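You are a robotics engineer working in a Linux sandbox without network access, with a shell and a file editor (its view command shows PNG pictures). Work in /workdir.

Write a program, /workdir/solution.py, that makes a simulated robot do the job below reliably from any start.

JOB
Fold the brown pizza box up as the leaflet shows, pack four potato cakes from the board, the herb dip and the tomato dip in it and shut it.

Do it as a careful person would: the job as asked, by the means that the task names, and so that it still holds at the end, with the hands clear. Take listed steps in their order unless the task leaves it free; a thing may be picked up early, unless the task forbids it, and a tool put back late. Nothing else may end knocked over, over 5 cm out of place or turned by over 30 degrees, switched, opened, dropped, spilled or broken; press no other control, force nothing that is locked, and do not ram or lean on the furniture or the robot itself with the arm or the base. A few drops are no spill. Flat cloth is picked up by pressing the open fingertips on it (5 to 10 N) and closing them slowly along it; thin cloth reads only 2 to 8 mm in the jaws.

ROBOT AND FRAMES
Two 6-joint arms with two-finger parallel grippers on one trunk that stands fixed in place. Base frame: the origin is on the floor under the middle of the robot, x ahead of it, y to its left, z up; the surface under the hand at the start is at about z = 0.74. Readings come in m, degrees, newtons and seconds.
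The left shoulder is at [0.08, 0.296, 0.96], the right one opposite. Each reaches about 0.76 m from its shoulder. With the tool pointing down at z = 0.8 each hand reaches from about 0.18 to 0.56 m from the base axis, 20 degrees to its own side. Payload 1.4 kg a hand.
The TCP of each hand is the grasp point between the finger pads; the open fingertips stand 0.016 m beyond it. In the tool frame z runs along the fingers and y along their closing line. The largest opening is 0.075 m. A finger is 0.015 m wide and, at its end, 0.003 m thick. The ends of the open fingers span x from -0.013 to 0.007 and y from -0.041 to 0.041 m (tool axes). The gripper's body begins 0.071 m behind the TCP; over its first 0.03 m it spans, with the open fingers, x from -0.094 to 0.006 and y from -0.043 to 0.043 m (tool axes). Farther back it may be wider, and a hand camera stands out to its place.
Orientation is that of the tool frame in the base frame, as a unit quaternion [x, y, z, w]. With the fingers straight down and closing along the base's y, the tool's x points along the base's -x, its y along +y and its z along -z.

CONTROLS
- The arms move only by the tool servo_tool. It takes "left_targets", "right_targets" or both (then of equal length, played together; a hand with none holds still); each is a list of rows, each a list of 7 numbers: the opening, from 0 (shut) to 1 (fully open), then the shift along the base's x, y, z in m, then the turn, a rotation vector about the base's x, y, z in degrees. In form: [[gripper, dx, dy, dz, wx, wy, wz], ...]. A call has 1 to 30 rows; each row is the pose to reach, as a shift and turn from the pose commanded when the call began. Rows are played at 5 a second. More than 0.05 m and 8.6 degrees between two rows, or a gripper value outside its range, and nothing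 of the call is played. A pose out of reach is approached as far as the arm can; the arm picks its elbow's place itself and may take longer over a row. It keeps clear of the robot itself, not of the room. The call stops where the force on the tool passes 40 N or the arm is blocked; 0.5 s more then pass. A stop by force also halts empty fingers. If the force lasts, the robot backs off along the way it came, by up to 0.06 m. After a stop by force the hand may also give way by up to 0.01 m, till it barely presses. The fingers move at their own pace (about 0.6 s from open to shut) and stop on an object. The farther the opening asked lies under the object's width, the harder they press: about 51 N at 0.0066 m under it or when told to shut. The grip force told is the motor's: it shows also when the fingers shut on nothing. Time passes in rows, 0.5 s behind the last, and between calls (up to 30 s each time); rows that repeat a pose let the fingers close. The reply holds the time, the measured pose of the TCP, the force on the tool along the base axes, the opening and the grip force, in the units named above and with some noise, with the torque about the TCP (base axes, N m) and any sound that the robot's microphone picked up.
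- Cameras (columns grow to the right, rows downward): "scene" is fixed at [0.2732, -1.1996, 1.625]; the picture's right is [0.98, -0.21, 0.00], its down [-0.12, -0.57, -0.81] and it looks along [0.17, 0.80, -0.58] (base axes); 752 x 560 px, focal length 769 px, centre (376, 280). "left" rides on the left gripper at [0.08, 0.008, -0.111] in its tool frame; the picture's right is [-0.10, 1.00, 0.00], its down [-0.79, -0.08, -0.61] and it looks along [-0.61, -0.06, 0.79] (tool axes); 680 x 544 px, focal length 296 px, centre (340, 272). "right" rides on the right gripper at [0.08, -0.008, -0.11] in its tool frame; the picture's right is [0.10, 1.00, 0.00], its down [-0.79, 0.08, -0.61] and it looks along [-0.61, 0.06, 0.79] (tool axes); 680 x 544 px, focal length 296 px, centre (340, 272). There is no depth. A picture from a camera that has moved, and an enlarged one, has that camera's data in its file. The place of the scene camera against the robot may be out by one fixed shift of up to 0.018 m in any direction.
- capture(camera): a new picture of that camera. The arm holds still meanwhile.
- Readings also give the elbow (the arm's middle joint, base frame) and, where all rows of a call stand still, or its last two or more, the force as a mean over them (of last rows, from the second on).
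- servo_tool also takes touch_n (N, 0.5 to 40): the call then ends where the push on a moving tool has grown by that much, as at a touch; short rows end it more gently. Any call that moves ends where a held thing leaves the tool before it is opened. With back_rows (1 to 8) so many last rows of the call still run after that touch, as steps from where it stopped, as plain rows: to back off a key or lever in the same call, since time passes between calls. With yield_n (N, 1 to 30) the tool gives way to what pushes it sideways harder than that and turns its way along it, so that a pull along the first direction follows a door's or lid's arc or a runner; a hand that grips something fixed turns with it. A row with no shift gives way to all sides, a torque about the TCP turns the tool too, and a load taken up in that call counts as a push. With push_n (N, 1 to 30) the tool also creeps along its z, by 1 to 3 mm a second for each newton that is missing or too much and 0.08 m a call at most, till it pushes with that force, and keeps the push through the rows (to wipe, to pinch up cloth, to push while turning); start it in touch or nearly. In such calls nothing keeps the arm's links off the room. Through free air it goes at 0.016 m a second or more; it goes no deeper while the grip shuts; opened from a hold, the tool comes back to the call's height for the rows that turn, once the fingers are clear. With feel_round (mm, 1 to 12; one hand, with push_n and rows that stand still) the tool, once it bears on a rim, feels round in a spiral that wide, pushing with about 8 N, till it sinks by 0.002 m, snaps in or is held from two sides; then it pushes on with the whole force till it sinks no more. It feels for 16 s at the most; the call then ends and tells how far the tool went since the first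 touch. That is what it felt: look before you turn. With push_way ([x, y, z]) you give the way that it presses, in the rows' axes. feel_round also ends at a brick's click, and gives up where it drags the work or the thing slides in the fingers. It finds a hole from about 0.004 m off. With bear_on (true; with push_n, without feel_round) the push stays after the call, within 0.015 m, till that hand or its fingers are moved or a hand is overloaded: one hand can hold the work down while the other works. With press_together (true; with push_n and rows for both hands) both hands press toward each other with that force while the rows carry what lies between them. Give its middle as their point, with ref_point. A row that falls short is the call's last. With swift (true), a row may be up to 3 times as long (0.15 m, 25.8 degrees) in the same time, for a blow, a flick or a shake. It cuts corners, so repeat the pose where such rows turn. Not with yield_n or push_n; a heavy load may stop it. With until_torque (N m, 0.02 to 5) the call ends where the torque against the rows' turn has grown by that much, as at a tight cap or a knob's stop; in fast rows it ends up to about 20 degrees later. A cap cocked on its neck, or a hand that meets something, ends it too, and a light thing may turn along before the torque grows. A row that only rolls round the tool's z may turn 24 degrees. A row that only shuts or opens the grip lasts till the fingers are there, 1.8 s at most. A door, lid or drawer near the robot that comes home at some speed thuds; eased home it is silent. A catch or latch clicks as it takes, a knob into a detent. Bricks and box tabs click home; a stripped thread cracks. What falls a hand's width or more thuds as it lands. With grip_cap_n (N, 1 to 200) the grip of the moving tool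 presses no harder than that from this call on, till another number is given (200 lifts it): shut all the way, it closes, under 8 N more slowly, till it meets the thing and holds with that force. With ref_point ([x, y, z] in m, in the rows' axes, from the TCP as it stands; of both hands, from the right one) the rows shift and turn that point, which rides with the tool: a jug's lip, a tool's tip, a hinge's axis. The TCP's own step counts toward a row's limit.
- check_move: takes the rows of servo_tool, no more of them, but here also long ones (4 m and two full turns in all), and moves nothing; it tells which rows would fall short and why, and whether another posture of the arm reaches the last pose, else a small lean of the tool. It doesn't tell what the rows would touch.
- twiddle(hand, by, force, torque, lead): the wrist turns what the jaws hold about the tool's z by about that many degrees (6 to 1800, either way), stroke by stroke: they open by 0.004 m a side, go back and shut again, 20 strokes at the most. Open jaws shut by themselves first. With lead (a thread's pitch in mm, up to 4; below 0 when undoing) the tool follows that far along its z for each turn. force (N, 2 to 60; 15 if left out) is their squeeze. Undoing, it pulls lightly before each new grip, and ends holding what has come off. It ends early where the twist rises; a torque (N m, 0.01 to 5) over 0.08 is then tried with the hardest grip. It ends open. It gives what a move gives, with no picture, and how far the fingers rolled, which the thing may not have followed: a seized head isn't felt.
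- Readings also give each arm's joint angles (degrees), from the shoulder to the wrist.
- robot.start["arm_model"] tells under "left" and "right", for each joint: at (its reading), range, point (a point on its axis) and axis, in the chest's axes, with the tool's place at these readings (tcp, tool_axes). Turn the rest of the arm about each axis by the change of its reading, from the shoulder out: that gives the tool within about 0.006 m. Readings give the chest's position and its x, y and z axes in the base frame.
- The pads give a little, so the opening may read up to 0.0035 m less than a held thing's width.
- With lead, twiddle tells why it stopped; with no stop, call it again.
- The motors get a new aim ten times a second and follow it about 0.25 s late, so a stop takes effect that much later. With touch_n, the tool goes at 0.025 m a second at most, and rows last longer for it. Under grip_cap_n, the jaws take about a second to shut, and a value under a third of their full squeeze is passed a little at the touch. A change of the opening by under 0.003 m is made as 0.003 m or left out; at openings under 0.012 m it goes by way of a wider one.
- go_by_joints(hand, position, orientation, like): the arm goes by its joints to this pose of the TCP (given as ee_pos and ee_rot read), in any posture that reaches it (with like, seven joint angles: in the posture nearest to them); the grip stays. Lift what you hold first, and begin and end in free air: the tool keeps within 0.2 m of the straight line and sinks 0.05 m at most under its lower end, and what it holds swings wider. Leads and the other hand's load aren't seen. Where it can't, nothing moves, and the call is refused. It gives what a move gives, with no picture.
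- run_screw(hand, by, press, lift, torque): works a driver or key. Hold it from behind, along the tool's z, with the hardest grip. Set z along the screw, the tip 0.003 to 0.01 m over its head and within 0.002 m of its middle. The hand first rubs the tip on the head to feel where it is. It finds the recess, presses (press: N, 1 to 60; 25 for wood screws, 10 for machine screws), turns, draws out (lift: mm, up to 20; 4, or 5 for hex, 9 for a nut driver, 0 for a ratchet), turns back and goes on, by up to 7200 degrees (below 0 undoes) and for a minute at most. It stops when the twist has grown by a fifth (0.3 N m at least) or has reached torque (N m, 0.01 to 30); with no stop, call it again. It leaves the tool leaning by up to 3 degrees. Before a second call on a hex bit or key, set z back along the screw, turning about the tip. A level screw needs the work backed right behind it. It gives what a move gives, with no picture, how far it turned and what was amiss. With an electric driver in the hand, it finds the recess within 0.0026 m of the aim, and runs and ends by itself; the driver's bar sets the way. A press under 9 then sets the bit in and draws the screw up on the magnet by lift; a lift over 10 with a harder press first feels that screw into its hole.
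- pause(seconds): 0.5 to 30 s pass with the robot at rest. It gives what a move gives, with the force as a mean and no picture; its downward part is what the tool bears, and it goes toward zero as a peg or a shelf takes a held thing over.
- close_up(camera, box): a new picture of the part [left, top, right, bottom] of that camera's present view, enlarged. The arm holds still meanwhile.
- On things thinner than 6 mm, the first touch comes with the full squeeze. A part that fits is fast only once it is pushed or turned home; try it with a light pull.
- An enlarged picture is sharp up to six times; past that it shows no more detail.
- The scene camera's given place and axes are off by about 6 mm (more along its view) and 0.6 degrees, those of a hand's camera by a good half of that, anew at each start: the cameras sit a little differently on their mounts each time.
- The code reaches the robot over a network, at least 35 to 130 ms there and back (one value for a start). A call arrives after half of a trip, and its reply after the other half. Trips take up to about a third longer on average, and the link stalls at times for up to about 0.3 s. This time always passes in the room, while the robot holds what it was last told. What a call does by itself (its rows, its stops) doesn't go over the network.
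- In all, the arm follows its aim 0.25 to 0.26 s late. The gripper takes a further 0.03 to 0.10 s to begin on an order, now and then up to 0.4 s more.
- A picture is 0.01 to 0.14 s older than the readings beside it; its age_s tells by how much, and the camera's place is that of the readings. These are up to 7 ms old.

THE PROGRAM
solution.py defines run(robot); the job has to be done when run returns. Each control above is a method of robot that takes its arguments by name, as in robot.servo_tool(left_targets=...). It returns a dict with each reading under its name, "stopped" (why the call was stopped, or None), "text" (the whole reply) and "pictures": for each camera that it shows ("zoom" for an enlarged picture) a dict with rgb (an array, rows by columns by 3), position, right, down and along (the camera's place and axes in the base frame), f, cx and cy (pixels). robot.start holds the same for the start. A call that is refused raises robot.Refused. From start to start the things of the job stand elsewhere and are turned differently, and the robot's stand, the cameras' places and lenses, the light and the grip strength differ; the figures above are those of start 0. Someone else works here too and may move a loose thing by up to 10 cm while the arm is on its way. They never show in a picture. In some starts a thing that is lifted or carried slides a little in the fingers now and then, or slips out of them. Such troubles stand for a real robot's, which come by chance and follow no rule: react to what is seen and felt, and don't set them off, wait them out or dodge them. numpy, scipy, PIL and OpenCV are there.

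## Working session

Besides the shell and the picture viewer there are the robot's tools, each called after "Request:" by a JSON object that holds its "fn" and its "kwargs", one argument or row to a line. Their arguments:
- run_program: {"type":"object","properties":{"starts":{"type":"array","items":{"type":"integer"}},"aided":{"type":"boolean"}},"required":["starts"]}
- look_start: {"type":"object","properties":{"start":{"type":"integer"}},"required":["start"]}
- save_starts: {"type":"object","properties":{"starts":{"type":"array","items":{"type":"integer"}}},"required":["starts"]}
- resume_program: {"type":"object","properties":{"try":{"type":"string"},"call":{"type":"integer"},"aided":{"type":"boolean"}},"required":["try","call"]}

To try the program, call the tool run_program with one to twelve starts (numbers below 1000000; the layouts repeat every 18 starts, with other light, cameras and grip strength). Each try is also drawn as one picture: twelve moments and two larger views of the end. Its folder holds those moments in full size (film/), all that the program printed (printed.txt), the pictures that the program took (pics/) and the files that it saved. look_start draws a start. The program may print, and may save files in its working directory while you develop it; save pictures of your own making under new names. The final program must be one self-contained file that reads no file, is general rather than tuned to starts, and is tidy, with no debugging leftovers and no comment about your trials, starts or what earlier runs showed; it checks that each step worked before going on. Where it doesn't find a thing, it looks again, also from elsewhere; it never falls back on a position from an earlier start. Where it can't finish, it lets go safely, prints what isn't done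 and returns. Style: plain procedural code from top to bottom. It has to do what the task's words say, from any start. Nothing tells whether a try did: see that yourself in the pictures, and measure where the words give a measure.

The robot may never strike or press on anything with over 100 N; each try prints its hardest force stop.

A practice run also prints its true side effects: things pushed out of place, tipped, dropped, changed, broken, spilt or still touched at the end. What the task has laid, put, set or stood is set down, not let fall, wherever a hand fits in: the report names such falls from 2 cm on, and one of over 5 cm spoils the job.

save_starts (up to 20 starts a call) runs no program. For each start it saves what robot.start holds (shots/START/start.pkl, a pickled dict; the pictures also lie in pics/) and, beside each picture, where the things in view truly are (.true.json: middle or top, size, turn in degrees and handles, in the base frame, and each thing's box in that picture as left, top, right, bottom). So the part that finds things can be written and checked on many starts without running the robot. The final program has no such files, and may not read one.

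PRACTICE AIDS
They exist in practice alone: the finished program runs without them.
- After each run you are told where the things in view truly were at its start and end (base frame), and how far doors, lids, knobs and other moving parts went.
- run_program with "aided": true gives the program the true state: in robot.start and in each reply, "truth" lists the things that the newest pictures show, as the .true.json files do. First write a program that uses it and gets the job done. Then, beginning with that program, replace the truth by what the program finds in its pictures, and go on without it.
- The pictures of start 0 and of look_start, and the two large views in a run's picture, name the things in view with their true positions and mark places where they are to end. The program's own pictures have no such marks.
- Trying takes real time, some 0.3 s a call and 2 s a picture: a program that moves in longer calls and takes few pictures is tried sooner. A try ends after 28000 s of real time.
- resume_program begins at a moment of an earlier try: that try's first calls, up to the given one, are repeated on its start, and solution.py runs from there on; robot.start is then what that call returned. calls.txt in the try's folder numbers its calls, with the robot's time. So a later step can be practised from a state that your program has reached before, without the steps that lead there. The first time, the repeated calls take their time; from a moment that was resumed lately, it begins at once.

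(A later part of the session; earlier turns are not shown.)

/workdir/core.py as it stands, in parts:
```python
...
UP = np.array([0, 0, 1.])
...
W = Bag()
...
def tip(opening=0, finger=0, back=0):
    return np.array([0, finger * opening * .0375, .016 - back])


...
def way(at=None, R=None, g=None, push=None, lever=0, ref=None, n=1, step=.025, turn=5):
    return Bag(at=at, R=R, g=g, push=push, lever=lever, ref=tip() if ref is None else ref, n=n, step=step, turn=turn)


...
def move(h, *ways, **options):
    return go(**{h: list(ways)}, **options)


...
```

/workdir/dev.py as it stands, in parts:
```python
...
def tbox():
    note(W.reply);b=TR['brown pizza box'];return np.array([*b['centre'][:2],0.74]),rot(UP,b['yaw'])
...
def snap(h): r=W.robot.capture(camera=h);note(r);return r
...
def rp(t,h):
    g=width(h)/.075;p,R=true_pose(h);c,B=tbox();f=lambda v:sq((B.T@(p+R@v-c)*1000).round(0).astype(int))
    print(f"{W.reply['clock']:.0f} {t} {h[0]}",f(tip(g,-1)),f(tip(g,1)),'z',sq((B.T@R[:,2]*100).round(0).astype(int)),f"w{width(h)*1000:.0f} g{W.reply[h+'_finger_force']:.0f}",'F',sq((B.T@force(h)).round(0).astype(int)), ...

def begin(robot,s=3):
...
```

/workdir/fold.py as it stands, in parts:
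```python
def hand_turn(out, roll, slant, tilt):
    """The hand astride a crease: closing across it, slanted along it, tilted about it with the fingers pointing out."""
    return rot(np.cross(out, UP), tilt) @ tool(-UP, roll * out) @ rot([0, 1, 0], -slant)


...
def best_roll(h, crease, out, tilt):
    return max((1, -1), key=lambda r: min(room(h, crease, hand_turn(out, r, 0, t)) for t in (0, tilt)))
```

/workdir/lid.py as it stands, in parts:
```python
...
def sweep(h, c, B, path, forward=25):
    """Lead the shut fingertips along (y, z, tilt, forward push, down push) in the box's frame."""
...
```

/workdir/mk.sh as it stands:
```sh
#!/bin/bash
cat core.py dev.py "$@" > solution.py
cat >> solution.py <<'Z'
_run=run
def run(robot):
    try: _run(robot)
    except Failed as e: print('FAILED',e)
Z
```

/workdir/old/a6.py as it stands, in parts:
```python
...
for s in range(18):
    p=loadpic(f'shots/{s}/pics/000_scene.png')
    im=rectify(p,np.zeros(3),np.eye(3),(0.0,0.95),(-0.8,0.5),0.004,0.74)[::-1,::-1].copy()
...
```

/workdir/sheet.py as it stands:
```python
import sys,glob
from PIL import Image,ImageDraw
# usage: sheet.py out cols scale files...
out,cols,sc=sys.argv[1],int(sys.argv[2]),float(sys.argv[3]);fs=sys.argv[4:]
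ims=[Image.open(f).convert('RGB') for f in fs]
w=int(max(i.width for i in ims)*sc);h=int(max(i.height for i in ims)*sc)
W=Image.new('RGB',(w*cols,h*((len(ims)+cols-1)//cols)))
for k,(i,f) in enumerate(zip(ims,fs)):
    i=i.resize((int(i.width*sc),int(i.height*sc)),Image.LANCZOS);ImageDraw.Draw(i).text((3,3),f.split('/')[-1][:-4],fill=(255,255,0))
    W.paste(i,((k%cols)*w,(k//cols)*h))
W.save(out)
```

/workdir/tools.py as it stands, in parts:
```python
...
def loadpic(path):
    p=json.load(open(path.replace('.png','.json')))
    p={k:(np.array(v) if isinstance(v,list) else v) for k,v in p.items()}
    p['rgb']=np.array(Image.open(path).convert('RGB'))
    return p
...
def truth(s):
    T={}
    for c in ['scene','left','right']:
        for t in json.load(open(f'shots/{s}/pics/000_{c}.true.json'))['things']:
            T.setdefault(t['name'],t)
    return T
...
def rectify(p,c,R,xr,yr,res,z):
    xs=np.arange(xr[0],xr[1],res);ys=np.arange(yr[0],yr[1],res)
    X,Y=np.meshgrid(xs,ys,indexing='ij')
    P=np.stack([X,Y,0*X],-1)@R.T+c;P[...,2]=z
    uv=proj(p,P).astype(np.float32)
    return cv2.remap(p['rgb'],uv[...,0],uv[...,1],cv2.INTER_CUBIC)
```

Request:
{"fn": "resume_program", "kwargs": {
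  "try": "063_start3",
  "call": 497,
  "aided": true
}}

```text
start 3: the program ran to its end; ended at 804 s after 34 calls; force stops 0; side effects: none; picture: runs/066_start3/film.png
truly, at the start (base frame, m): brown pizza box middle [0.457, -0.194, 0.741], turned 170.0 degrees; potato cake middle [0.482, 0.121, 0.758], turned -156.0 degrees; brown pizza box inside top [0.457, -0.195, 0.743], turned 170.0 degrees; potato cake middle [0.421, 0.182, 0.758], turned 134.0 degrees; potato cake middle [0.485, 0.241, 0.758], turned -86.0 degrees; potato cake middle [0.546, 0.181, 0.758], turned -16.0 degrees; herb dip middle [0.55, 0.305, 0.761], turned -46.0 degrees; tomato dip middle [0.609, 0.243, 0.761], turned -46.0 degrees; brown pizza box right front ear middle [0.359, -0.047, 0.741], turned to -0.0 degrees (shut 90.0, open 0.0); brown pizza box right side middle [0.337, -0.173, 0.741], turned to 0.0 degrees (shut 90.0, open 0.0); brown pizza box front wall middle [0.479, -0.068, 0.741], turned to -0.0 degrees (shut 90.0, open 0.0); brown pizza box wall top middle [0.484, -0.04, 0.741], turned to -0.0 degrees (shut 90.0, open 0.0); board middle [0.516, 0.213, 0.744], turned -46.0 degrees; brown pizza box inner wall middle [0.489, -0.012, 0.741], turned to 0.0 degrees (shut 90.0, open 0.0); brown pizza box right back ear middle [0.315, -0.298, 0.741], turned to 0.0 degrees (shut 90.0, open 0.0); brown pizza box back wall middle [0.436, -0.319, 0.741], turned to -0.0 degrees (shut 90.0, open 0.0)
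truly, at the end (base frame, m): brown pizza box middle [0.387, -0.09, 0.741], turned 173.0 degrees; potato cake middle [0.482, 0.121, 0.758], turned -156.0 degrees; brown pizza box inside top [0.387, -0.092, 0.743], turned 173.0 degrees; potato cake middle [0.421, 0.182, 0.758], turned 134.0 degrees; potato cake middle [0.485, 0.241, 0.758], turned -86.0 degrees; potato cake middle [0.546, 0.181, 0.758], turned -16.0 degrees; herb dip middle [0.55, 0.305, 0.761], turned -46.0 degrees; tomato dip middle [0.609, 0.243, 0.761], turned -46.0 degrees; brown pizza box lid middle [0.384, -0.116, 0.844], turned to 64.0 degrees (shut 90.0, open 0.0); brown pizza box wall top middle [0.398, 0.008, 0.793], turned to 76.4 degrees (shut 90.0, open 0.0); brown pizza box front wall middle [0.399, 0.011, 0.767], turned to 89.6 degrees (shut 90.0, open 0.0); brown pizza box inner wall middle [0.398, 0.004, 0.769], turned to 102.5 degrees (shut 90.0, open 0.0); brown pizza box lid flap middle [0.395, -0.024, 0.914], turned to -24.8 degrees (shut 90.0, open 0.0); brown pizza box left lid wing middle [0.475, -0.113, 0.829], turned to 94.9 degrees (shut 90.0, open 0.0); brown pizza box right lid wing middle [0.294, -0.092, 0.829], turned to 89.3 degrees (shut 90.0, open 0.0); brown pizza box back wall middle [0.375, -0.194, 0.767], turned to 83.2 degrees (shut 90.0, open 0.0)
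truly, parts that move: brown pizza box right front ear turns from 90 (shut) to 0 (open) degrees: -0 at the start, -0 to 89.6 on the way, 89.6 at the end; brown pizza box right side turns from 90 (shut) to 0 (open) degrees: 0 at the start, 0 to 89.6 on the way, 89.6 at the end; brown pizza box front wall turns from 90 (shut) to 0 (open) degrees: -0 at the start, -0 to 89.6 on the way, 89.6 at the end; brown pizza box wall top turns from 90 (shut) to 0 (open) degrees: -0 at the start, -0 to 78 on the way, 76.4 at the end; brown pizza box inner wall turns from 90 (shut) to 0 (open) degrees: 0 at the start, 0 to 102.6 on the way, 102.5 at the end; brown pizza box right back ear turns from 90 (shut) to 0 (open) degrees: 0 at the start, 0 to 89.2 on the way, 89.2 at the end; brown pizza box back wall turns from 90 (shut) to 0 (open) degrees: -0 at the start, -0 to 90.5 on the way, 83.2 at the end; brown pizza box lid turns from 90 (shut) to 0 (open) degrees: 2.8 at the start, 2.8 to 94.6 on the way, 64 at the end
sync left [ -0.7  -0.3 -12.3] [ 0.366  0.443 -0.096] 
sync right [ -2.9   1.5 -11.5] [0.293 0.882 0.128] 
763 fork l 2,-82,72 1,-102,53 z 1,70,-72 w28 g0 F -1,2,4 @394,-86,742 179 t0 bw=53 l=3 lf=50
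768 down r 5,-22,130 5,-22,130 z -36,-48,-80 w0 g4 F 4,4,0 @393,-83,749 179 t4 bw=90 l=58 lf=42
770 touch r 5,-21,107 5,-21,107 z -34,-47,-81 w0 g4 F 0,5,4 @391,-79,741 177 t0 l=68
771 steep l 0,-99,53 1,-117,43 z -4,46,-89 w21 g0 F 5,-3,2 @389,-95,741 175 t0 l=70 lf=-19
772 on r 6,-42,89 6,-42,89 z -32,-48,-82 w0 g4 F -1,2,7 @389,-95,741 175 t0 l=76 lf=-48
774 on r 7,-43,69 7,-43,69 z -32,-48,-82 w0 g4 F -1,2,7 @389,-95,741 175 t0 l=84 lf=-68
774 on r 8,-41,50 8,-41,50 z -30,-45,-84 w0 g4 F -2,0,8 @382,-100,741 174 t0 l=94 lf=-67
777 out l 5,-159,108 7,-185,93 z -5,49,-87 w30 g0 F -6,2,-1 @382,-100,741 174 t0 l=94 lf=-68
778 off r 7,-41,49 7,-41,49 z -31,-43,-85 w0 g4 F 3,6,15 @385,-92,741 173 t0 l=95 lf=-70
779 off r 4,-47,53 4,-47,53 z -33,-45,-83 w0 g4 F 3,1,0 @387,-90,741 173 t0 l=95 lf=-69
780 off r -3,-54,85 -3,-54,85 z -35,-47,-81 w0 g3 F 0,0,-2 @387,-90,741 173 t0 l=94 lf=-68
783 off r -10,40,142 -10,40,142 z -30,-61,-73 w0 g4 F 0,0,-3 @387,-90,741 173 t0 bw=83 l=64 lf=-25
804 rest r -12,40,145 -12,40,145 z -30,-61,-73 w0 g4 F 0,-2,-3 @387,-90,741 173 t0 bw=83 l=64 lf=-25
```

```bash
cd /workdir && ls runs/066_start3/pics runs/066_start3/film | head -40; tail -36 runs/066_start3/calls.txt | cut -c1-150 | head -12; python sheet.py v/s.png 3 0.6 runs/066_start3/pics/*left.png
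```

```text
runs/066_start3/film:
00_754s.png
01_754s.png
02_758s.png
03_758s.png
04_758s.png
05_758s.png
06_804s.png
07_804s.png
08_804s.png
09_804s.png
10_804s.png
11_804s.png

runs/066_start3/pics:
553_scene.json
553_scene.png
554_zoom.json
554_zoom.png
559_left.json
559_left.png
564_left.json
564_left.png
571_left.json
571_left.png
584_left.json
584_left.png
585_zoom.json
585_zoom.png
496 754.2 s check_move
497 756.5 s servo_tool
498 757.3 s go_by_joints
499 758.1 s go_by_joints
500 758.2 s capture
501 758.2 s close_up
502 758.4 s check_move
503 763.1 s servo_tool
504 763.2 s check_move
505 768.4 s servo_tool
506 768.4 s capture
507 768.5 s check_move
```

View /workdir/v/s.png

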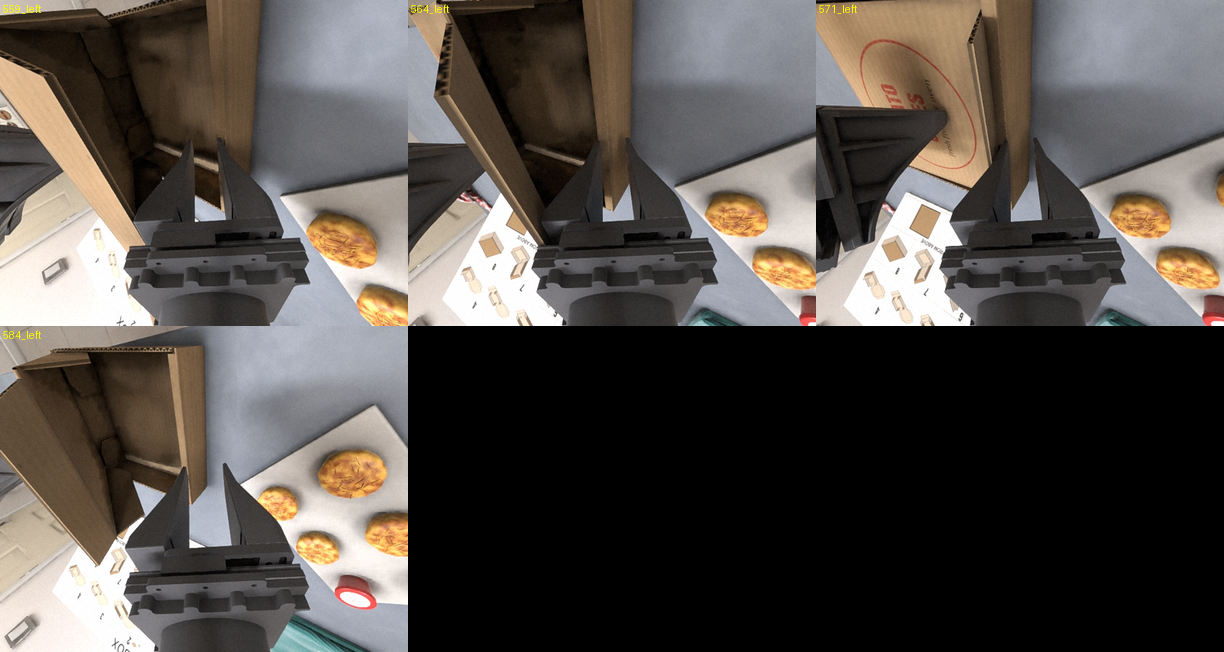

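```bash
cd /workdir && cat > e20.py <<'Z'
def steps(h,c,B,path,tag,n=1,each=True):
    ws=sweep(h,c,B,path,25)
    if each:
        for w in ws: move(h,w,way(n=n));rp(tag,h)
    else: move(h,*ws,way(n=n));rp(tag,h)
def run(robot):
    begin(robot);h='right'
    c,B=tbox();roll=best_roll('left',c,B[:,1],30)
    def L(y,z,t,w,f=0,d=0): return way(c+B@[0,y,z],hand_turn(B[:,1],roll,0,t),w/.075,f*B[:,1]-d*UP,ref=tip(w/.075,roll),step=.012)
    move('left',L(-.08,.12,35,.05),way(n=2),grip_cap_n=40);rp('above','left')
    move('left',L(-.08,.046,35,.05),way(n=2));rp('fork','left')
    move('left',L(-.083,.047,55,.04),way(n=2));rp('fork','left')
    steps(h,c,B,[(.1,.1,55,2),(.06,.12,50,1,1),(.02,.125,40,1,1),(-.01,.11,30,0,1)],'down',each=False)
    snap('left')
    for v in ((-.085,.045,42,.035,1),(-.087,.043,30,.035,1),(-.0885,.042,20,.035,1)):
        move('left',L(*v),way(n=1));rp('steep','left')
    snap('left')
    steps(h,c,B,[(-.02,.10,30,0,4),(-.02,.085,30,0,7),(-.02,.075,30,0,10)],'on')
    snap('left')
    move('left',L(-.103,.075,20,.035,-1,-2),L(-.14,.11,30,.035));rp('out','left')
    steps(h,c,B,[(-.02,.056,25,0,10),(-.02,.056,25,0,0),(-.02,.08,25),(.05,.14,35)],'off')
    W.reply=robot.pause(seconds=20);rp('rest',h);snap('left')
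HIDE+=['ear','wall top','inner','front wall','side','wing']
Z
./mk.sh fold.py front.py lid.py e20.py
```

```text
(no output)
```

Request:
{"fn": "resume_program", "kwargs": {
  "try": "063_start3",
  "call": 497,
  "aided": true
}}

```text
start 3: the program ran to its end; ended at 807 s after 39 calls; force stops 0; side effects: cake box flap is still touched; picture: runs/067_start3/film.png
truly, at the start (base frame, m): brown pizza box middle [0.457, -0.194, 0.741], turned 170.0 degrees; potato cake middle [0.482, 0.121, 0.758], turned -156.0 degrees; brown pizza box inside top [0.457, -0.195, 0.743], turned 170.0 degrees; potato cake middle [0.421, 0.182, 0.758], turned 134.0 degrees; potato cake middle [0.485, 0.241, 0.758], turned -86.0 degrees; potato cake middle [0.546, 0.181, 0.758], turned -16.0 degrees; herb dip middle [0.55, 0.305, 0.761], turned -46.0 degrees; tomato dip middle [0.609, 0.243, 0.761], turned -46.0 degrees; brown pizza box right front ear middle [0.359, -0.047, 0.741], turned to -0.0 degrees (shut 90.0, open 0.0); brown pizza box right side middle [0.337, -0.173, 0.741], turned to 0.0 degrees (shut 90.0, open 0.0); brown pizza box front wall middle [0.479, -0.068, 0.741], turned to -0.0 degrees (shut 90.0, open 0.0); brown pizza box wall top middle [0.484, -0.04, 0.741], turned to -0.0 degrees (shut 90.0, open 0.0); board middle [0.516, 0.213, 0.744], turned -46.0 degrees; brown pizza box inner wall middle [0.489, -0.012, 0.741], turned to 0.0 degrees (shut 90.0, open 0.0); brown pizza box right back ear middle [0.315, -0.298, 0.741], turned to 0.0 degrees (shut 90.0, open 0.0); brown pizza box back wall middle [0.436, -0.319, 0.741], turned to -0.0 degrees (shut 90.0, open 0.0)
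truly, at the end (base frame, m): brown pizza box middle [0.409, -0.031, 0.842], turned 174.0 degrees; potato cake middle [0.482, 0.121, 0.758], turned -156.0 degrees; brown pizza box inside top [0.41, -0.03, 0.844], turned 174.0 degrees; potato cake middle [0.421, 0.182, 0.758], turned 134.0 degrees; potato cake middle [0.485, 0.241, 0.758], turned -86.0 degrees; potato cake middle [0.546, 0.181, 0.758], turned -16.0 degrees; tomato dip middle [0.609, 0.243, 0.761], turned -46.0 degrees; brown pizza box right side middle [0.316, 0.004, 0.845], turned to 89.5 degrees (shut 90.0, open 0.0); brown pizza box wall top middle [0.416, 0.031, 0.75], turned to 75.4 degrees (shut 90.0, open 0.0); brown pizza box inner wall middle [0.413, 0.007, 0.751], turned to 103.6 degrees (shut 90.0, open 0.0); brown pizza box right back ear middle [0.343, -0.01, 0.944], turned to 87.9 degrees (shut 90.0, open 0.0); brown pizza box back wall middle [0.41, -0.027, 0.963], turned to 44.3 degrees (shut 90.0, open 0.0); brown pizza box right front ear middle [0.346, 0.013, 0.747], turned to 89.6 degrees (shut 90.0, open 0.0); brown pizza box front wall middle [0.413, 0.006, 0.744], turned to 89.6 degrees (shut 90.0, open 0.0); brown pizza box left side middle [0.509, -0.016, 0.845], turned to 88.5 degrees (shut 90.0, open 0.0); brown pizza box left back ear middle [0.479, -0.024, 0.945], turned to 86.4 degrees (shut 90.0, open 0.0)
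truly, parts that move: brown pizza box right front ear turns from 90 (shut) to 0 (open) degrees: -0 at the start, -0 to 89.6 on the way, 89.6 at the end; brown pizza box right side turns from 90 (shut) to 0 (open) degrees: 0 at the start, 0 to 89.6 on the way, 89.5 at the end; brown pizza box front wall turns from 90 (shut) to 0 (open) degrees: -0 at the start, -0 to 89.7 on the way, 89.6 at the end; brown pizza box wall top turns from 90 (shut) to 0 (open) degrees: -0 at the start, -0 to 78 on the way, 75.4 at the end; brown pizza box inner wall turns from 90 (shut) to 0 (open) degrees: 0 at the start, 0 to 103.6 on the way, 103.6 at the end; brown pizza box right back ear turns from 90 (shut) to 0 (open) degrees: 0 at the start, 0 to 88.1 on the way, 87.9 at the end; brown pizza box back wall turns from 90 (shut) to 0 (open) degrees: -0 at the start, -0 to 52 on the way, 44.3 at the end; brown pizza box lid turns from 90 (shut) to 0 (open) degrees: 2.8 at the start, -0 to 3.1 on the way, 1.3 at the end
sync left [ -0.7  -0.3 -12.3] [ 0.366  0.443 -0.096] 
sync right [ -2.9   1.5 -11.5] [0.293 0.882 0.128] 
761 above l 0,-72,118 -1,-113,89 z 1,57,-82 w50 g0 F -4,3,0 @391,-74,741 180 t0 bw=51 l=3 lf=50
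764 fork l -1,-73,46 -2,-114,17 z 1,58,-82 w50 g0 F 0,0,2 @390,-74,741 180 t0 bw=51 l=3 lf=50
766 fork l -1,-83,46 0,-107,13 z 2,81,-58 w40 g0 F 0,1,2 @391,-80,741 180 t0 bw=52 l=3 lf=50
770 down r -1,37,108 -1,37,108 z -33,-51,-79 w0 g4 F 4,4,1 @389,-35,839 176 t62 bw=39
772 steep l -1,-42,44 -2,-68,20 z 2,68,-73 w35 g0 F 0,0,-3 @392,-41,858 180 t66 bw=44
773 steep l -3,-49,41 -6,-79,23 z 5,51,-86 w35 g0 F 1,-1,-4 @392,-47,852 184 t71 bw=44
774 steep l 17,-39,47 20,-72,34 z -4,37,-93 w35 g0 F 6,-3,0 @408,-41,840 174 t78 bw=45
776 on r 24,31,86 24,31,86 z -29,-49,-83 w0 g3 F 2,2,1 @408,-41,840 174 t78 bw=45
777 on r 40,44,54 40,44,54 z -25,-44,-86 w0 g4 F -1,1,2 @408,-41,840 174 t78 bw=45
778 on r 52,55,32 52,55,32 z -21,-40,-89 w0 g3 F 0,1,2 @408,-41,840 174 t78 bw=45
780 out l 25,-89,108 28,-120,91 z -4,49,-87 w35 g0 F -5,1,0 @409,-32,842 174 t83 bw=44
782 off r 54,69,15 54,69,15 z -23,-33,-92 w0 g4 F 3,3,1 @409,-31,842 174 t83 bw=44
783 off r 21,41,37 21,41,37 z -33,-41,-85 w0 g3 F -1,0,-3 @409,-31,842 174 t83 bw=44
784 off r 6,30,84 6,30,84 z -38,-45,-81 w0 g4 F 0,0,-3 @409,-31,842 174 t83 bw=44
786 off r 4,101,143 4,101,143 z -31,-60,-74 w0 g4 F 1,-2,-3 @409,-31,842 174 t83 bw=44
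807 rest r 3,101,145 3,101,145 z -31,-61,-73 w0 g4 F -1,0,-2 @409,-31,842 174 t83 bw=44
```

```bash
cd /workdir && python - <<'Z'
s=open('e20.py').read()
a=s.index("    c,B=tbox();roll");b=s.index("    snap('left')")
s=s[:a]+'''    move('left',way(g=.6,n=2));rp('start','left')
    c,B=tbox();roll=best_roll('left',c,B[:,1],30)
    def L(y,z,t,w,f=0,d=0,g=None): return way(c+B@[0,y,z],hand_turn(B[:,1],roll,0,t),w/.075 if g is None else g,f*B[:,1]-d*UP,ref=tip(w/.075,roll),step=.012)
    move('left',L(-.078,.11,0,.04),way(n=2),L(-.078,.03,0,.04),way(n=1),way(g=0,n=5),grip_cap_n=35);rp('pinch','left')
    steps(h,c,B,[(.15,.1,55,1),(.1,.11,55,2),(.068,.105,50,2,1)],'down',each=False)
    move('left',L(-.083,.035,0,.03),L(-.083,.044,30,.035),L(-.083,.047,55,.04),way(n=1));rp('fork','left')
    steps(h,c,B,[(.035,.105,40,1,1),(0,.102,30,0,1)],'down',each=False)
'''+s[b:]
open('e20.py','w').write(s)
Z
./mk.sh fold.py front.py lid.py e20.py
```

```text
(no output)
```

Request:
{"fn": "resume_program", "kwargs": {
  "try": "063_start3",
  "call": 497,
  "aided": true
}}

```text
start 3: the program ran to its end; ended at 813 s after 43 calls; force stops 0; side effects: none; picture: runs/068_start3/film.png
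truly, at the start (base frame, m): brown pizza box middle [0.457, -0.194, 0.741], turned 170.0 degrees; potato cake middle [0.482, 0.121, 0.758], turned -156.0 degrees; brown pizza box inside top [0.457, -0.195, 0.743], turned 170.0 degrees; potato cake middle [0.421, 0.182, 0.758], turned 134.0 degrees; potato cake middle [0.485, 0.241, 0.758], turned -86.0 degrees; potato cake middle [0.546, 0.181, 0.758], turned -16.0 degrees; herb dip middle [0.55, 0.305, 0.761], turned -46.0 degrees; tomato dip middle [0.609, 0.243, 0.761], turned -46.0 degrees; brown pizza box right front ear middle [0.359, -0.047, 0.741], turned to -0.0 degrees (shut 90.0, open 0.0); brown pizza box right side middle [0.337, -0.173, 0.741], turned to 0.0 degrees (shut 90.0, open 0.0); brown pizza box front wall middle [0.479, -0.068, 0.741], turned to -0.0 degrees (shut 90.0, open 0.0); brown pizza box wall top middle [0.484, -0.04, 0.741], turned to -0.0 degrees (shut 90.0, open 0.0); board middle [0.516, 0.213, 0.744], turned -46.0 degrees; brown pizza box inner wall middle [0.489, -0.012, 0.741], turned to 0.0 degrees (shut 90.0, open 0.0); brown pizza box right back ear middle [0.315, -0.298, 0.741], turned to 0.0 degrees (shut 90.0, open 0.0); brown pizza box back wall middle [0.436, -0.319, 0.741], turned to -0.0 degrees (shut 90.0, open 0.0)
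truly, at the end (base frame, m): brown pizza box middle [0.392, -0.055, 0.741], turned 180.0 degrees; potato cake middle [0.482, 0.121, 0.758], turned -156.0 degrees; potato cake middle [0.421, 0.182, 0.758], turned 134.0 degrees; potato cake middle [0.485, 0.241, 0.758], turned -86.0 degrees; potato cake middle [0.546, 0.181, 0.758], turned -16.0 degrees; herb dip middle [0.55, 0.305, 0.761], turned -46.0 degrees; tomato dip middle [0.609, 0.243, 0.761], turned -46.0 degrees; brown pizza box wall top middle [0.392, 0.043, 0.793], turned to 75.2 degrees (shut 90.0, open 0.0); brown pizza box front wall middle [0.392, 0.047, 0.767], turned to 89.7 degrees (shut 90.0, open 0.0); brown pizza box inner wall middle [0.392, 0.04, 0.769], turned to 103.8 degrees (shut 90.0, open 0.0); brown pizza box lid flap middle [0.392, 0.035, 0.765], turned to 85.6 degrees (shut 90.0, open 0.0); brown pizza box left front ear middle [0.46, 0.043, 0.767], turned to 89.6 degrees (shut 90.0, open 0.0); brown pizza box lid middle [0.392, -0.062, 0.789], turned to 94.2 degrees (shut 90.0, open 0.0); brown pizza box back wall middle [0.392, -0.158, 0.767], turned to 87.7 degrees (shut 90.0, open 0.0); brown pizza box right back ear middle [0.324, -0.153, 0.767], turned to 89.5 degrees (shut 90.0, open 0.0); brown pizza box right lid wing middle [0.3, -0.059, 0.769], turned to 89.3 degrees (shut 90.0, open 0.0)
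truly, parts that move: brown pizza box right front ear turns from 90 (shut) to 0 (open) degrees: -0 at the start, -0 to 90 on the way, 89.6 at the end; brown pizza box right side turns from 90 (shut) to 0 (open) degrees: 0 at the start, 0 to 89.6 on the way, 89.6 at the end; brown pizza box front wall turns from 90 (shut) to 0 (open) degrees: -0 at the start, -0 to 90.5 on the way, 89.7 at the end; brown pizza box wall top turns from 90 (shut) to 0 (open) degrees: -0 at the start, -0 to 78 on the way, 75.2 at the end; brown pizza box inner wall turns from 90 (shut) to 0 (open) degrees: 0 at the start, 0 to 103.8 on the way, 103.8 at the end; brown pizza box right back ear turns from 90 (shut) to 0 (open) degrees: 0 at the start, 0 to 90.1 on the way, 89.5 at the end; brown pizza box back wall turns from 90 (shut) to 0 (open) degrees: -0 at the start, -0 to 90.5 on the way, 87.7 at the end; brown pizza box lid turns from 90 (shut) to 0 (open) degrees: 2.8 at the start, 2.8 to 94.3 on the way, 94.2 at the end
sync left [ -0.7  -0.5 -12. ] [ 0.365  0.419 -0.208] 
sync right [ -2.9   1.5 -11.5] [0.293 0.882 0.128] 
759 start l 0,28,130 -1,-13,112 z 1,40,-92 w45 g0 F -2,3,1 @391,-76,741 180 t0 bw=51 l=3 lf=50
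766 pinch l -1,-98,29 -1,-107,29 z 0,-1,-100 w9 g34 F 4,-2,4 @390,-78,741 180 t0 bw=51 l=3 lf=50
770 down r 5,71,106 5,71,106 z -25,-78,-58 w0 g4 F -3,4,-1 @392,-72,741 179 t0 bw=90 l=28
773 fork l 4,-80,40 5,-104,8 z 0,80,-60 w40 g1 F 0,-2,2 @393,-65,743 180 t1 bw=90 l=25
775 down r 6,12,98 6,12,98 z -36,-49,-79 w0 g4 F 4,4,2 @395,-67,741 180 t0 bw=90 l=64 lf=50
EXTRA ['stopped in row 4 (left hand): the held thing left the tool; the commanded pose is now the measured one']
777 steep l 3,-85,44 3,-111,21 z -2,67,-74 w35 g0 F 0,-3,-3 @396,-73,741 179 t0 bw=90 l=65 lf=52
779 steep l 3,-88,40 4,-117,22 z -1,51,-86 w34 g0 F -1,-5,-3 @397,-73,741 179 t0 bw=89 l=64 lf=69
780 steep l 3,-90,38 4,-122,27 z -2,34,-94 w34 g0 F 4,-7,0 @398,-71,741 179 t0 bw=90 l=60 lf=86
781 on r 5,4,91 5,4,91 z -37,-45,-81 w0 g4 F 3,5,4 @397,-65,741 180 t0 l=69 lf=103
782 on r 6,3,77 6,3,77 z -37,-45,-81 w0 g4 F 0,4,11 @397,-65,741 180 t0 l=79 lf=101
784 on r 7,4,68 7,4,68 z -37,-44,-82 w0 g4 F 1,5,15 @397,-65,741 180 t0 l=85 lf=101
786 out l 1,-129,109 1,-159,91 z 1,50,-87 w35 g0 F -4,2,-1 @387,-65,741 180 t0 bw=88 l=94 lf=85
787 off r 7,2,51 7,2,51 z -35,-41,-84 w0 g4 F 5,7,16 @388,-61,741 180 t0 bw=90 l=92 lf=89
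788 off r 6,2,53 6,2,53 z -37,-42,-83 w0 g3 F 4,3,3 @392,-55,741 180 t0 bw=88 l=94 lf=86
790 off r -3,-3,85 -3,-3,85 z -40,-43,-81 w0 g4 F 0,0,-3 @392,-55,741 180 t0 bw=88 l=94 lf=86
792 off r -2,70,141 -2,70,141 z -36,-57,-74 w0 g4 F 1,-1,-3 @392,-55,741 180 t0 bw=88 l=94 lf=86
813 rest r -4,70,144 -4,70,144 z -37,-57,-73 w0 g4 F 0,0,-3 @392,-55,741 180 t0 bw=88 l=94 lf=86
```

```bash
cd /workdir
python sheet.py v/s.png 3 0.6 runs/068_start3/pics/*left.png runs/068_start3/film/11*.png
```

```text
(no output)
```

View /workdir/v/s.png

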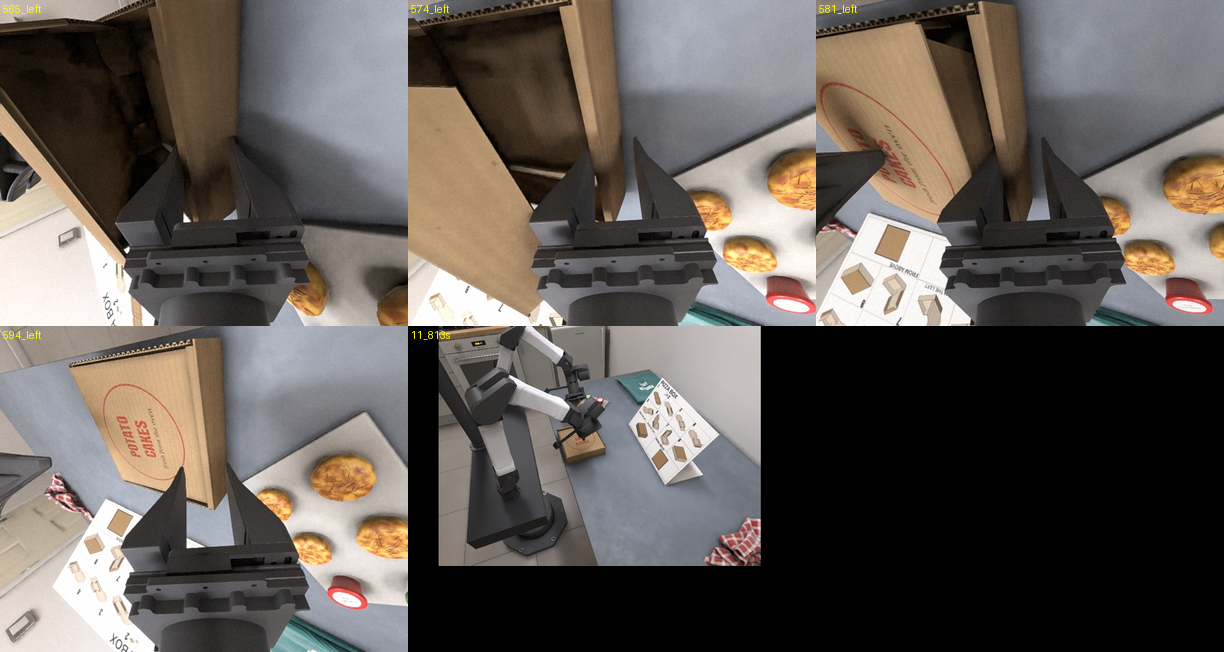

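```bash
cd /workdir && cat vis.py tools.py offc.py sheet.py; ls old shots/0 shots/0/pics; cat old/a4.py | head -70
```

```text
import numpy as np, cv2
from scipy.spatial.transform import Rotation as Rot
from scipy.ndimage import map_coordinates
from lib import rodr,unit,rot
def mirror(half): return half+[(-x,y) for x,y in half[::-1]]
def flip(o): return [(-x,y) for x,y in o[::-1]]
SIDE=[(.0965,-.0985),(.1476,-.0985),(.1476,.0995),(.0965,.0995)]
EARF=[(.100,-.1585),(.136,-.1585),(.146,-.139),(.146,-.098),(.100,-.098)]
EARB=[(x,-y) for x,y in EARF[::-1]]
WING=[(.092,.161),(.1003,.1627),(.108,.168),(.120,.182),(.135,.208),(.135,.324),(.092,.341)]
PANELS={
 'base':(None,(0,0),(0,0),mirror([(.0965,-.1015),(.0965,.1015)])),
 'rs':('base',(.0965,0),(1,0),SIDE),'ls':('base',(-.0965,0),(-1,0),flip(SIDE)),
 'rfe':('rs',(0,-.0982),(0,-1),EARF),'lfe':('ls',(0,-.0982),(0,-1),flip(EARF)),
 'rbe':('rs',(0,.0982),(0,1),EARB),'lbe':('ls',(0,.0982),(0,1),flip(EARB)),
 'fw':('base',(0,-.1015),(0,-1),mirror([(.098,-.1525),(.098,-.1015)])),
 'wt':('fw',(0,-.1525),(0,-1),mirror([(.0945,-.1594),(.0945,-.1525)])),
 'iw':('wt',(0,-.1594),(0,-1),mirror([(.0915,-.2096),(.0945,-.1594)])),
 'bw':('base',(0,.1015),(0,1),mirror([(.0965,.1015),(.0965,.155)])),
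 'lid':('bw',(0,.155),(0,1),mirror([(.092,.155),(.092,.347)])),
 'rw':('lid',(.092,0),(1,0),WING),'lw':('lid',(-.092,0),(-1,0),flip(WING)),
 'flap':('lid',(0,.347),(0,1),mirror([(.087,.347),(.075,.390)])),
}
NAMES=list(PANELS);HALF=.0015
def frames(ang):
    F={'base':(np.eye(3),np.array([0,0,HALF]))}
    for n,(par,piv,out,_) in PANELS.items():
        if par:
            Q=rodr(np.array([out[1],-out[0],0.]),np.radians(ang.get(n,0)));p=np.array([*piv,0.]);R,t=F[par]
            F[n]=(R@Q,t+R@(p-Q@p))
    return F
def samples(step=.005):
    out=[]
    for i,(n,(_,_,_,o)) in enumerate(PANELS.items()):
        o=np.array(o)
        for a,b in zip(o,np.roll(o,-1,0)):
            L=np.linalg.norm(b-a);t=(b-a)/L;k=int((L-.004)/step)+1
            if L<.008: continue
            for s in (np.arange(k)-(k-1)/2)*step+L/2:
                if n=='iw' and abs(t[0])>.9 and a[1]<-.2 and .032<abs((a+t*s)[0])<.074: continue
                out.append([i,*(a+t*s),0,*t,0,t[1],-t[0],0])
    out=np.array(out);return out[:,0].astype(int),out[:,1:4],out[:,4:7],out[:,7:10]
SI,SP,ST,SN=samples()
def camof(p): return np.column_stack([p['right'],p['down'],p['along']]),np.array(p['position'])
def pix(p,Pc): return np.stack([p['cx']+p['f']*Pc[...,0]/Pc[...,2],p['cy']+p['f']*Pc[...,1]/Pc[...,2]],-1)
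def incam(F,Rcb,tcb):
    R=np.array([Rcb@F[n][0] for n in NAMES]);t=np.array([Rcb@F[n][1]+tcb for n in NAMES]);return R,t
def silhouette(p,R,t):
    m=np.zeros(p['rgb'].shape[:2],np.uint8)
    for i,n in enumerate(NAMES):
        V=np.array([(x,y,z) for x,y in PANELS[n][3] for z in(-HALF,HALF)])@R[i].T+t[i]
        V[:,2]=np.maximum(V[:,2],.02)
        cv2.fillConvexPoly(m,cv2.convexHull(np.round((pix(p,V)-.5)*16).astype(np.int32)),1,shift=4)
    return m
def balance(p,sil):
    a=p['rgb'][sil>0].astype(float);a=a[(a.sum(1)>300)&(a.max(1)<250)]
    if len(a)<200: return np.ones(3)
    t=(a[:,0]-a[:,2])/a.sum(1);m=np.median(a[abs(t-np.percentile(t,80))<.02],0)
    g=np.array([200,168,128])/m;return g/g.mean()
def prep(p,sil):
    if 'warm' not in p:
        a=cv2.GaussianBlur(p['rgb'].astype(np.float32),(0,0),.8)*balance(p,sil).astype(np.float32)
        p['warm']=a[...,0]-a[...,2];p['lum']=a.sum(-1)/3;p['tint']=p['warm']/(3*p['lum']+30)
    return p
def at(img,uv): return map_coordinates(img,[uv[...,1]-.5,uv[...,0]-.5],order=1,mode='nearest')
def edges(p,R,t,reach,hide=None):
    sil=silhouette(p,R,t);prep(p,sil);H,W=p['lum'].shape
    C=np.einsum('nij,nj->ni',R[SI],SP)+t[SI];Z=R[SI][:,:,2];T=np.einsum('nij,nj->ni',R[SI],ST);N=np.einsum('nij,nj->ni',R[SI],SN)
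    face=-np.sign((Z*C).sum(1))*HALF
    C=C+Z*face[:,None];ok=C[:,2]>.04;C[~ok,2]=1
    uv=pix(p,C);d=pix(p,C+T*1e-4)-uv;d/=np.linalg.norm(d,axis=1,keepdims=True)
    n=np.stack([d[:,1],-d[:,0]],1);n*=np.sign(((pix(p,C+N*1e-4)-uv)*n).sum(1))[:,None]
    mm=p['f']/C[:,2]*1e-3
    for k in(2+2.5*mm,3+5*mm): ok&=at(sil,uv+n*k[:,None])==0
    ok&=(uv>6).all(1)&(uv[:,0]<W-6)&(uv[:,1]<H-6)
    if hide is not None: ok&=at(hide,uv)==0
    i=np.nonzero(ok)[0];s=np.arange(-reach-4,reach+4.1,.5)
    Q=uv[i,None]+n[i,None]*s[None,:,None]
    w=at(p['warm'],Q);ti=at(p['tint'],Q);lu=at(p['lum'],Q)
    g=w[:,6:-10]-w[:,10:-6]
    good=(ti[:,:-16]>.09)&(ti[:,16:]<.09)&(ti[:,:-16]-ti[:,16:]>.04)&(lu[:,16:]>.42*lu[:,:-16])
    sc=np.where(good,g,0)/(1+(s[8:-8]/reach)**2)
    sc[:,[0,-1]]=0
    k=sc.argmax(1);r=np.arange(len(i));k=np.clip(k,1,g.shape[1]-2)
    a,b,c=g[r,k-1],g[r,k],g[r,k+1]
    off=s[8:-8][k]+.5*np.clip(.5*(a-c)/np.minimum(a-2*b+c,-1e-6),-1,1)
    keep=sc[r,k]>6
    j=i[keep]
    return dict(i=j,P=SP[j]+np.outer(face[j],[0,0,1]),n=n[j],uv=uv[j]+n[j]*off[keep,None],tried=len(i))
def resid(p,R,t,e):
    k=SI[e['i']];return ((pix(p,np.einsum('nij,nj->ni',R[k],e['P'])+t[k])-e['uv'])*e['n']).sum(1)
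def draw(p,R,t,e=None,sc=1):
    im=cv2.resize(p['rgb'],None,fx=sc,fy=sc,interpolation=cv2.INTER_CUBIC)
    for i,n in enumerate(NAMES):
        V=np.array([(x,y,HALF) for x,y in PANELS[n][3]])@R[i].T+t[i]
        if V[:,2].min()>.02: cv2.polylines(im,[np.round((pix(p,V)*sc-.5)*16).astype(np.int32)],True,(0,0,255),1,cv2.LINE_AA,4)
    if e is not None:
        for u in e['uv']: cv2.circle(im,tuple(np.round((u*sc-.5)*16).astype(int)),16,(255,0,0),-1,cv2.LINE_AA,4)
    return im
import json,pickle,numpy as np,cv2
from PIL import Image
def loadpic(path):
    p=json.load(open(path.replace('.png','.json')))
    p={k:(np.array(v) if isinstance(v,list) else v) for k,v in p.items()}
    p['rgb']=np.array(Image.open(path).convert('RGB'))
    return p
def proj(p,P):
    d=np.asarray(P)-p['position']
    z=d@p['along']
    return np.stack([p['cx']+p['f']*(d@p['right'])/z,p['cy']+p['f']*(d@p['down'])/z],-1)
def truth(s):
    T={}
    for c in ['scene','left','right']:
        for t in json.load(open(f'shots/{s}/pics/000_{c}.true.json'))['things']:
            T.setdefault(t['name'],t)
    return T
def boxframe(b):
    a=np.radians(b['yaw'])
    R=np.array([[np.cos(a),-np.sin(a),0],[np.sin(a),np.cos(a),0],[0,0,1]])
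    return np.array(b['centre']),R
def rectify(p,c,R,xr,yr,res,z):
    xs=np.arange(xr[0],xr[1],res);ys=np.arange(yr[0],yr[1],res)
    X,Y=np.meshgrid(xs,ys,indexing='ij')
    P=np.stack([X,Y,0*X],-1)@R.T+c;P[...,2]=z
    uv=proj(p,P).astype(np.float32)
    return cv2.remap(p['rgb'],uv[...,0],uv[...,1],cv2.INTER_CUBIC)
import pickle,numpy as np
exec(open('core.py').read())
np.set_printoptions(precision=3,suppress=True,linewidth=200)
def load(s):
    st=pickle.load(open(f'shots/{s}/start.pkl','rb'))
    set_up(Bag(start=st)); return st
import sys,glob
from PIL import Image,ImageDraw
# usage: sheet.py out cols scale files...
out,cols,sc=sys.argv[1],int(sys.argv[2]),float(sys.argv[3]);fs=sys.argv[4:]
ims=[Image.open(f).convert('RGB') for f in fs]
w=int(max(i.width for i in ims)*sc);h=int(max(i.height for i in ims)*sc)
W=Image.new('RGB',(w*cols,h*((len(ims)+cols-1)//cols)))
for k,(i,f) in enumerate(zip(ims,fs)):
    i=i.resize((int(i.width*sc),int(i.height*sc)),Image.LANCZOS);ImageDraw.Draw(i).text((3,3),f.split('/')[-1][:-4],fill=(255,255,0))
    W.paste(i,((k%cols)*w,(k//cols)*h))
W.save(out)
old:
a1.py
a2.py
a3.py
a4.py
a5.py
a6.py
a7.py
e1.py
e2.py
e3.py
e4.py
e5.py
e6.py
e7.py
lib1.py

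shots/0:
pics
start.pkl

shots/0/pics:
000_left.json
000_left.png
000_left.true.json
000_right.json
000_right.png
000_right.true.json
000_scene.json
000_scene.png
000_scene.true.json
from lib import *
from vis import camof
import pickle,sys
from scipy.optimize import least_squares
np.set_printoptions(precision=2,suppress=True,linewidth=200)
def grav(h,q):
    p,R,J,pt=fk(h,q,True);ax=J[3:].T
    M=[(1,1.47,(pt[1]+pt[2])/2),(2,.98,(pt[2]+pt[3])/2),(3,.47,(pt[3]+pt[4])/2),(4,.4,pt[5]),(5,.7,p+R@[-.04,0,-.09])]
    return np.array([sum(ax[j]@np.cross(c-pt[j],[0,0,-9.81*m]) for k,m,c in M if k>=j) for j in range(6)])
for s in (3,0):
  log,am,TR_=pickle.load(open(f'cal{s}.pkl','rb'))
  class Rb: start={'arm_model':am}
  S.clear();S['robot']=Rb
  c=np.array([*TR_['brown pizza box']['centre'][:2],.74])
  L=[l for l in log if l['h']!='scene' and 'x' in l and len(l['res'])>100 and np.median(abs(l['res']))<.4]
  for l in L:
    l['G']=grav(l['h'],l['qm']);Rc,pc=camof(l['pic']);p,R=fk(l['h'],l['qm']);l['m']=(R.T@Rc,R.T@(pc-p))
    l['true']=(Rot.from_rotvec(l['x'][:3]).as_matrix()@Rc,pc+l['x'][3:])
  for feats in ([],['g'],['s'],['g','s'],['g','sg'],['g','sin']):
    n=12+6*len(feats)+(6 if 'sin' in feats else 0)
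    def res(x,raw=False):
        out=[];Q=rot([0,0,1],x[-1]);t=np.r_[x[-3:-1],0]/1000
        for l in L:
            y=x[:n] if l['h']=='left' else x[n:2*n];dq=y[:6].copy()
            for k,f in enumerate(feats):
                dq+=y[12+6*k:18+6*k]*{'g':l['G'],'s':l['s'],'sg':np.tanh(l['G']/.1),'sin':np.sin(np.radians(l['qm']))}[f]
            if 'sin' in feats: dq+=y[-6:]*np.cos(np.radians(l['qm']))
            p,R=fk(l['h'],l['qm']+dq);Rc=R@Rot.from_rotvec(np.radians(y[6:9])).as_matrix()@l['m'][0];pc=p+R@(l['m'][1]+y[9:12]/1000)
            Rt=Q@l['true'][0];pt=c+t+Q@(l['true'][1]-c)
            w=Rot.from_matrix(Rc@Rt.T).as_rotvec();d=pc-pt
            out.append(np.r_[np.degrees(w),(d+np.cross(w,p-pc))*1000] if raw else np.r_[np.degrees(w)/.15,(d+np.cross(w,p-pc))*1000/.7])
        return np.array(out) if raw else np.r_[np.ravel(out),x/5]
    r=least_squares(res,np.zeros(2*n+3),loss='soft_l1');o=res(r.x,True)
    print(s,feats,len(L),'rms',o.std(0))
    if feats in([],['g','s']):
        for y in(r.x[:n],r.x[n:2*n]): print('    ',*y.reshape(-1,6))
```

```bash
cd /workdir && cat > survey.py <<'Z'
from tools import *
import pickle
np.set_printoptions(precision=3,suppress=True,linewidth=200)
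names=set();tiles=[]
for s in range(18):
    T=truth(s);names|={n for n in T if 'pizza box' not in n}
    p=loadpic(f'shots/{s}/pics/000_scene.png')
    b=T['brown pizza box'];bo=T.get('board',{'centre':[0,0,0],'yaw':0})
    print(s,'box',np.round(b['centre'][:2],2),round(b['yaw']%360),'board',np.round(bo['centre'][:2],2),round(bo['yaw']),'cam',p['position'].round(2),round(p['f']))
    res=.004
    im=rectify(p,np.zeros(3),np.eye(3),(.1,.9),(-.8,.6),res,.74)[::-1,::-1].copy()
    for x in(.2,.3,.4,.5,.6,.7): cv2.line(im,(0,int((.9-x)/res)),(8,int((.9-x)/res)),(255,255,0))
    for y in(-.6,-.4,-.2,0,.2,.4): cv2.line(im,(int((.6-y)/res),192),(int((.6-y)/res),200),(255,255,0))
    cv2.putText(im,str(s),(10,15),0,.5,(255,255,0),1)
    tiles.append(im)
print(names)
tiles+=[tiles[0]*0]*2
Image.fromarray(np.vstack([np.hstack(tiles[i:i+4]) for i in range(0,20,4)])).save('v/s.png')
Z
python survey.py
```

```text
0 box [ 0.41 -0.18] 218 board [0.45 0.2 ] 71 cam [ 0.27 -1.2   1.62] 769
1 box [ 0.5 -0.2] 211 board [0.55 0.16] -100 cam [ 0.47 -0.85  1.56] 558
2 box [ 0.47 -0.2 ] 180 board [0.49 0.2 ] -179 cam [0.36 0.77 1.83] 769
3 box [ 0.46 -0.19] 170 board [0.52 0.21] -46 cam [ 0.22 -0.79  1.52] 486
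4 box [ 0.51 -0.24] 158 board [0.48 0.11] 88 cam [ 0.44 -0.87  1.51] 502
5 box [ 0.46 -0.12] 173 board [0 0] 0 cam [0.15 0.78 2.01] 769
6 box [ 0.48 -0.19] 165 board [0 0] 0 cam [0.15 0.59 1.67] 514
7 box [ 0.5  -0.13] 165 board [0.52 0.25] 68 cam [ 0.25 -0.61  1.6 ] 475
8 box [ 0.49 -0.15] 199 board [0.52 0.19] -94 cam [ 0.13 -0.73  1.52] 650
9 box [ 0.49 -0.26] 173 board [0 0] 0 cam [ 0.02 -0.75  1.57] 560
10 box [ 0.49 -0.24] 161 board [0.41 0.11] 135 cam [ 0.   -1.45  1.94] 769
11 box [ 0.52 -0.25] 150 board [0.54 0.08] 76 cam [ 0.4  -0.69  1.75] 498
12 box [ 0.48 -0.22] 167 board [0.45 0.13] 101 cam [0.32 0.54 1.69] 769
13 box [ 0.51 -0.17] 177 board [0 0] 0 cam [ 0.26 -0.74  1.59] 539
14 box [ 0.47 -0.3 ] 172 board [0.49 0.11] -176 cam [ 0.18 -1.26  2.22] 769
15 box [ 0.44 -0.23] 154 board [0.4  0.16] 119 cam [-0.02 -0.78  1.48] 572
16 box [ 0.39 -0.29] 171 board [0.35 0.07] -100 cam [-0.28 -0.56  1.59] 644
17 box [ 0.53 -0.14] 169 board [0 0] 0 cam [ 0.19 -0.73  1.55] 556
{'tomato dip', 'potato cake', 'herb dip', 'board'}
```

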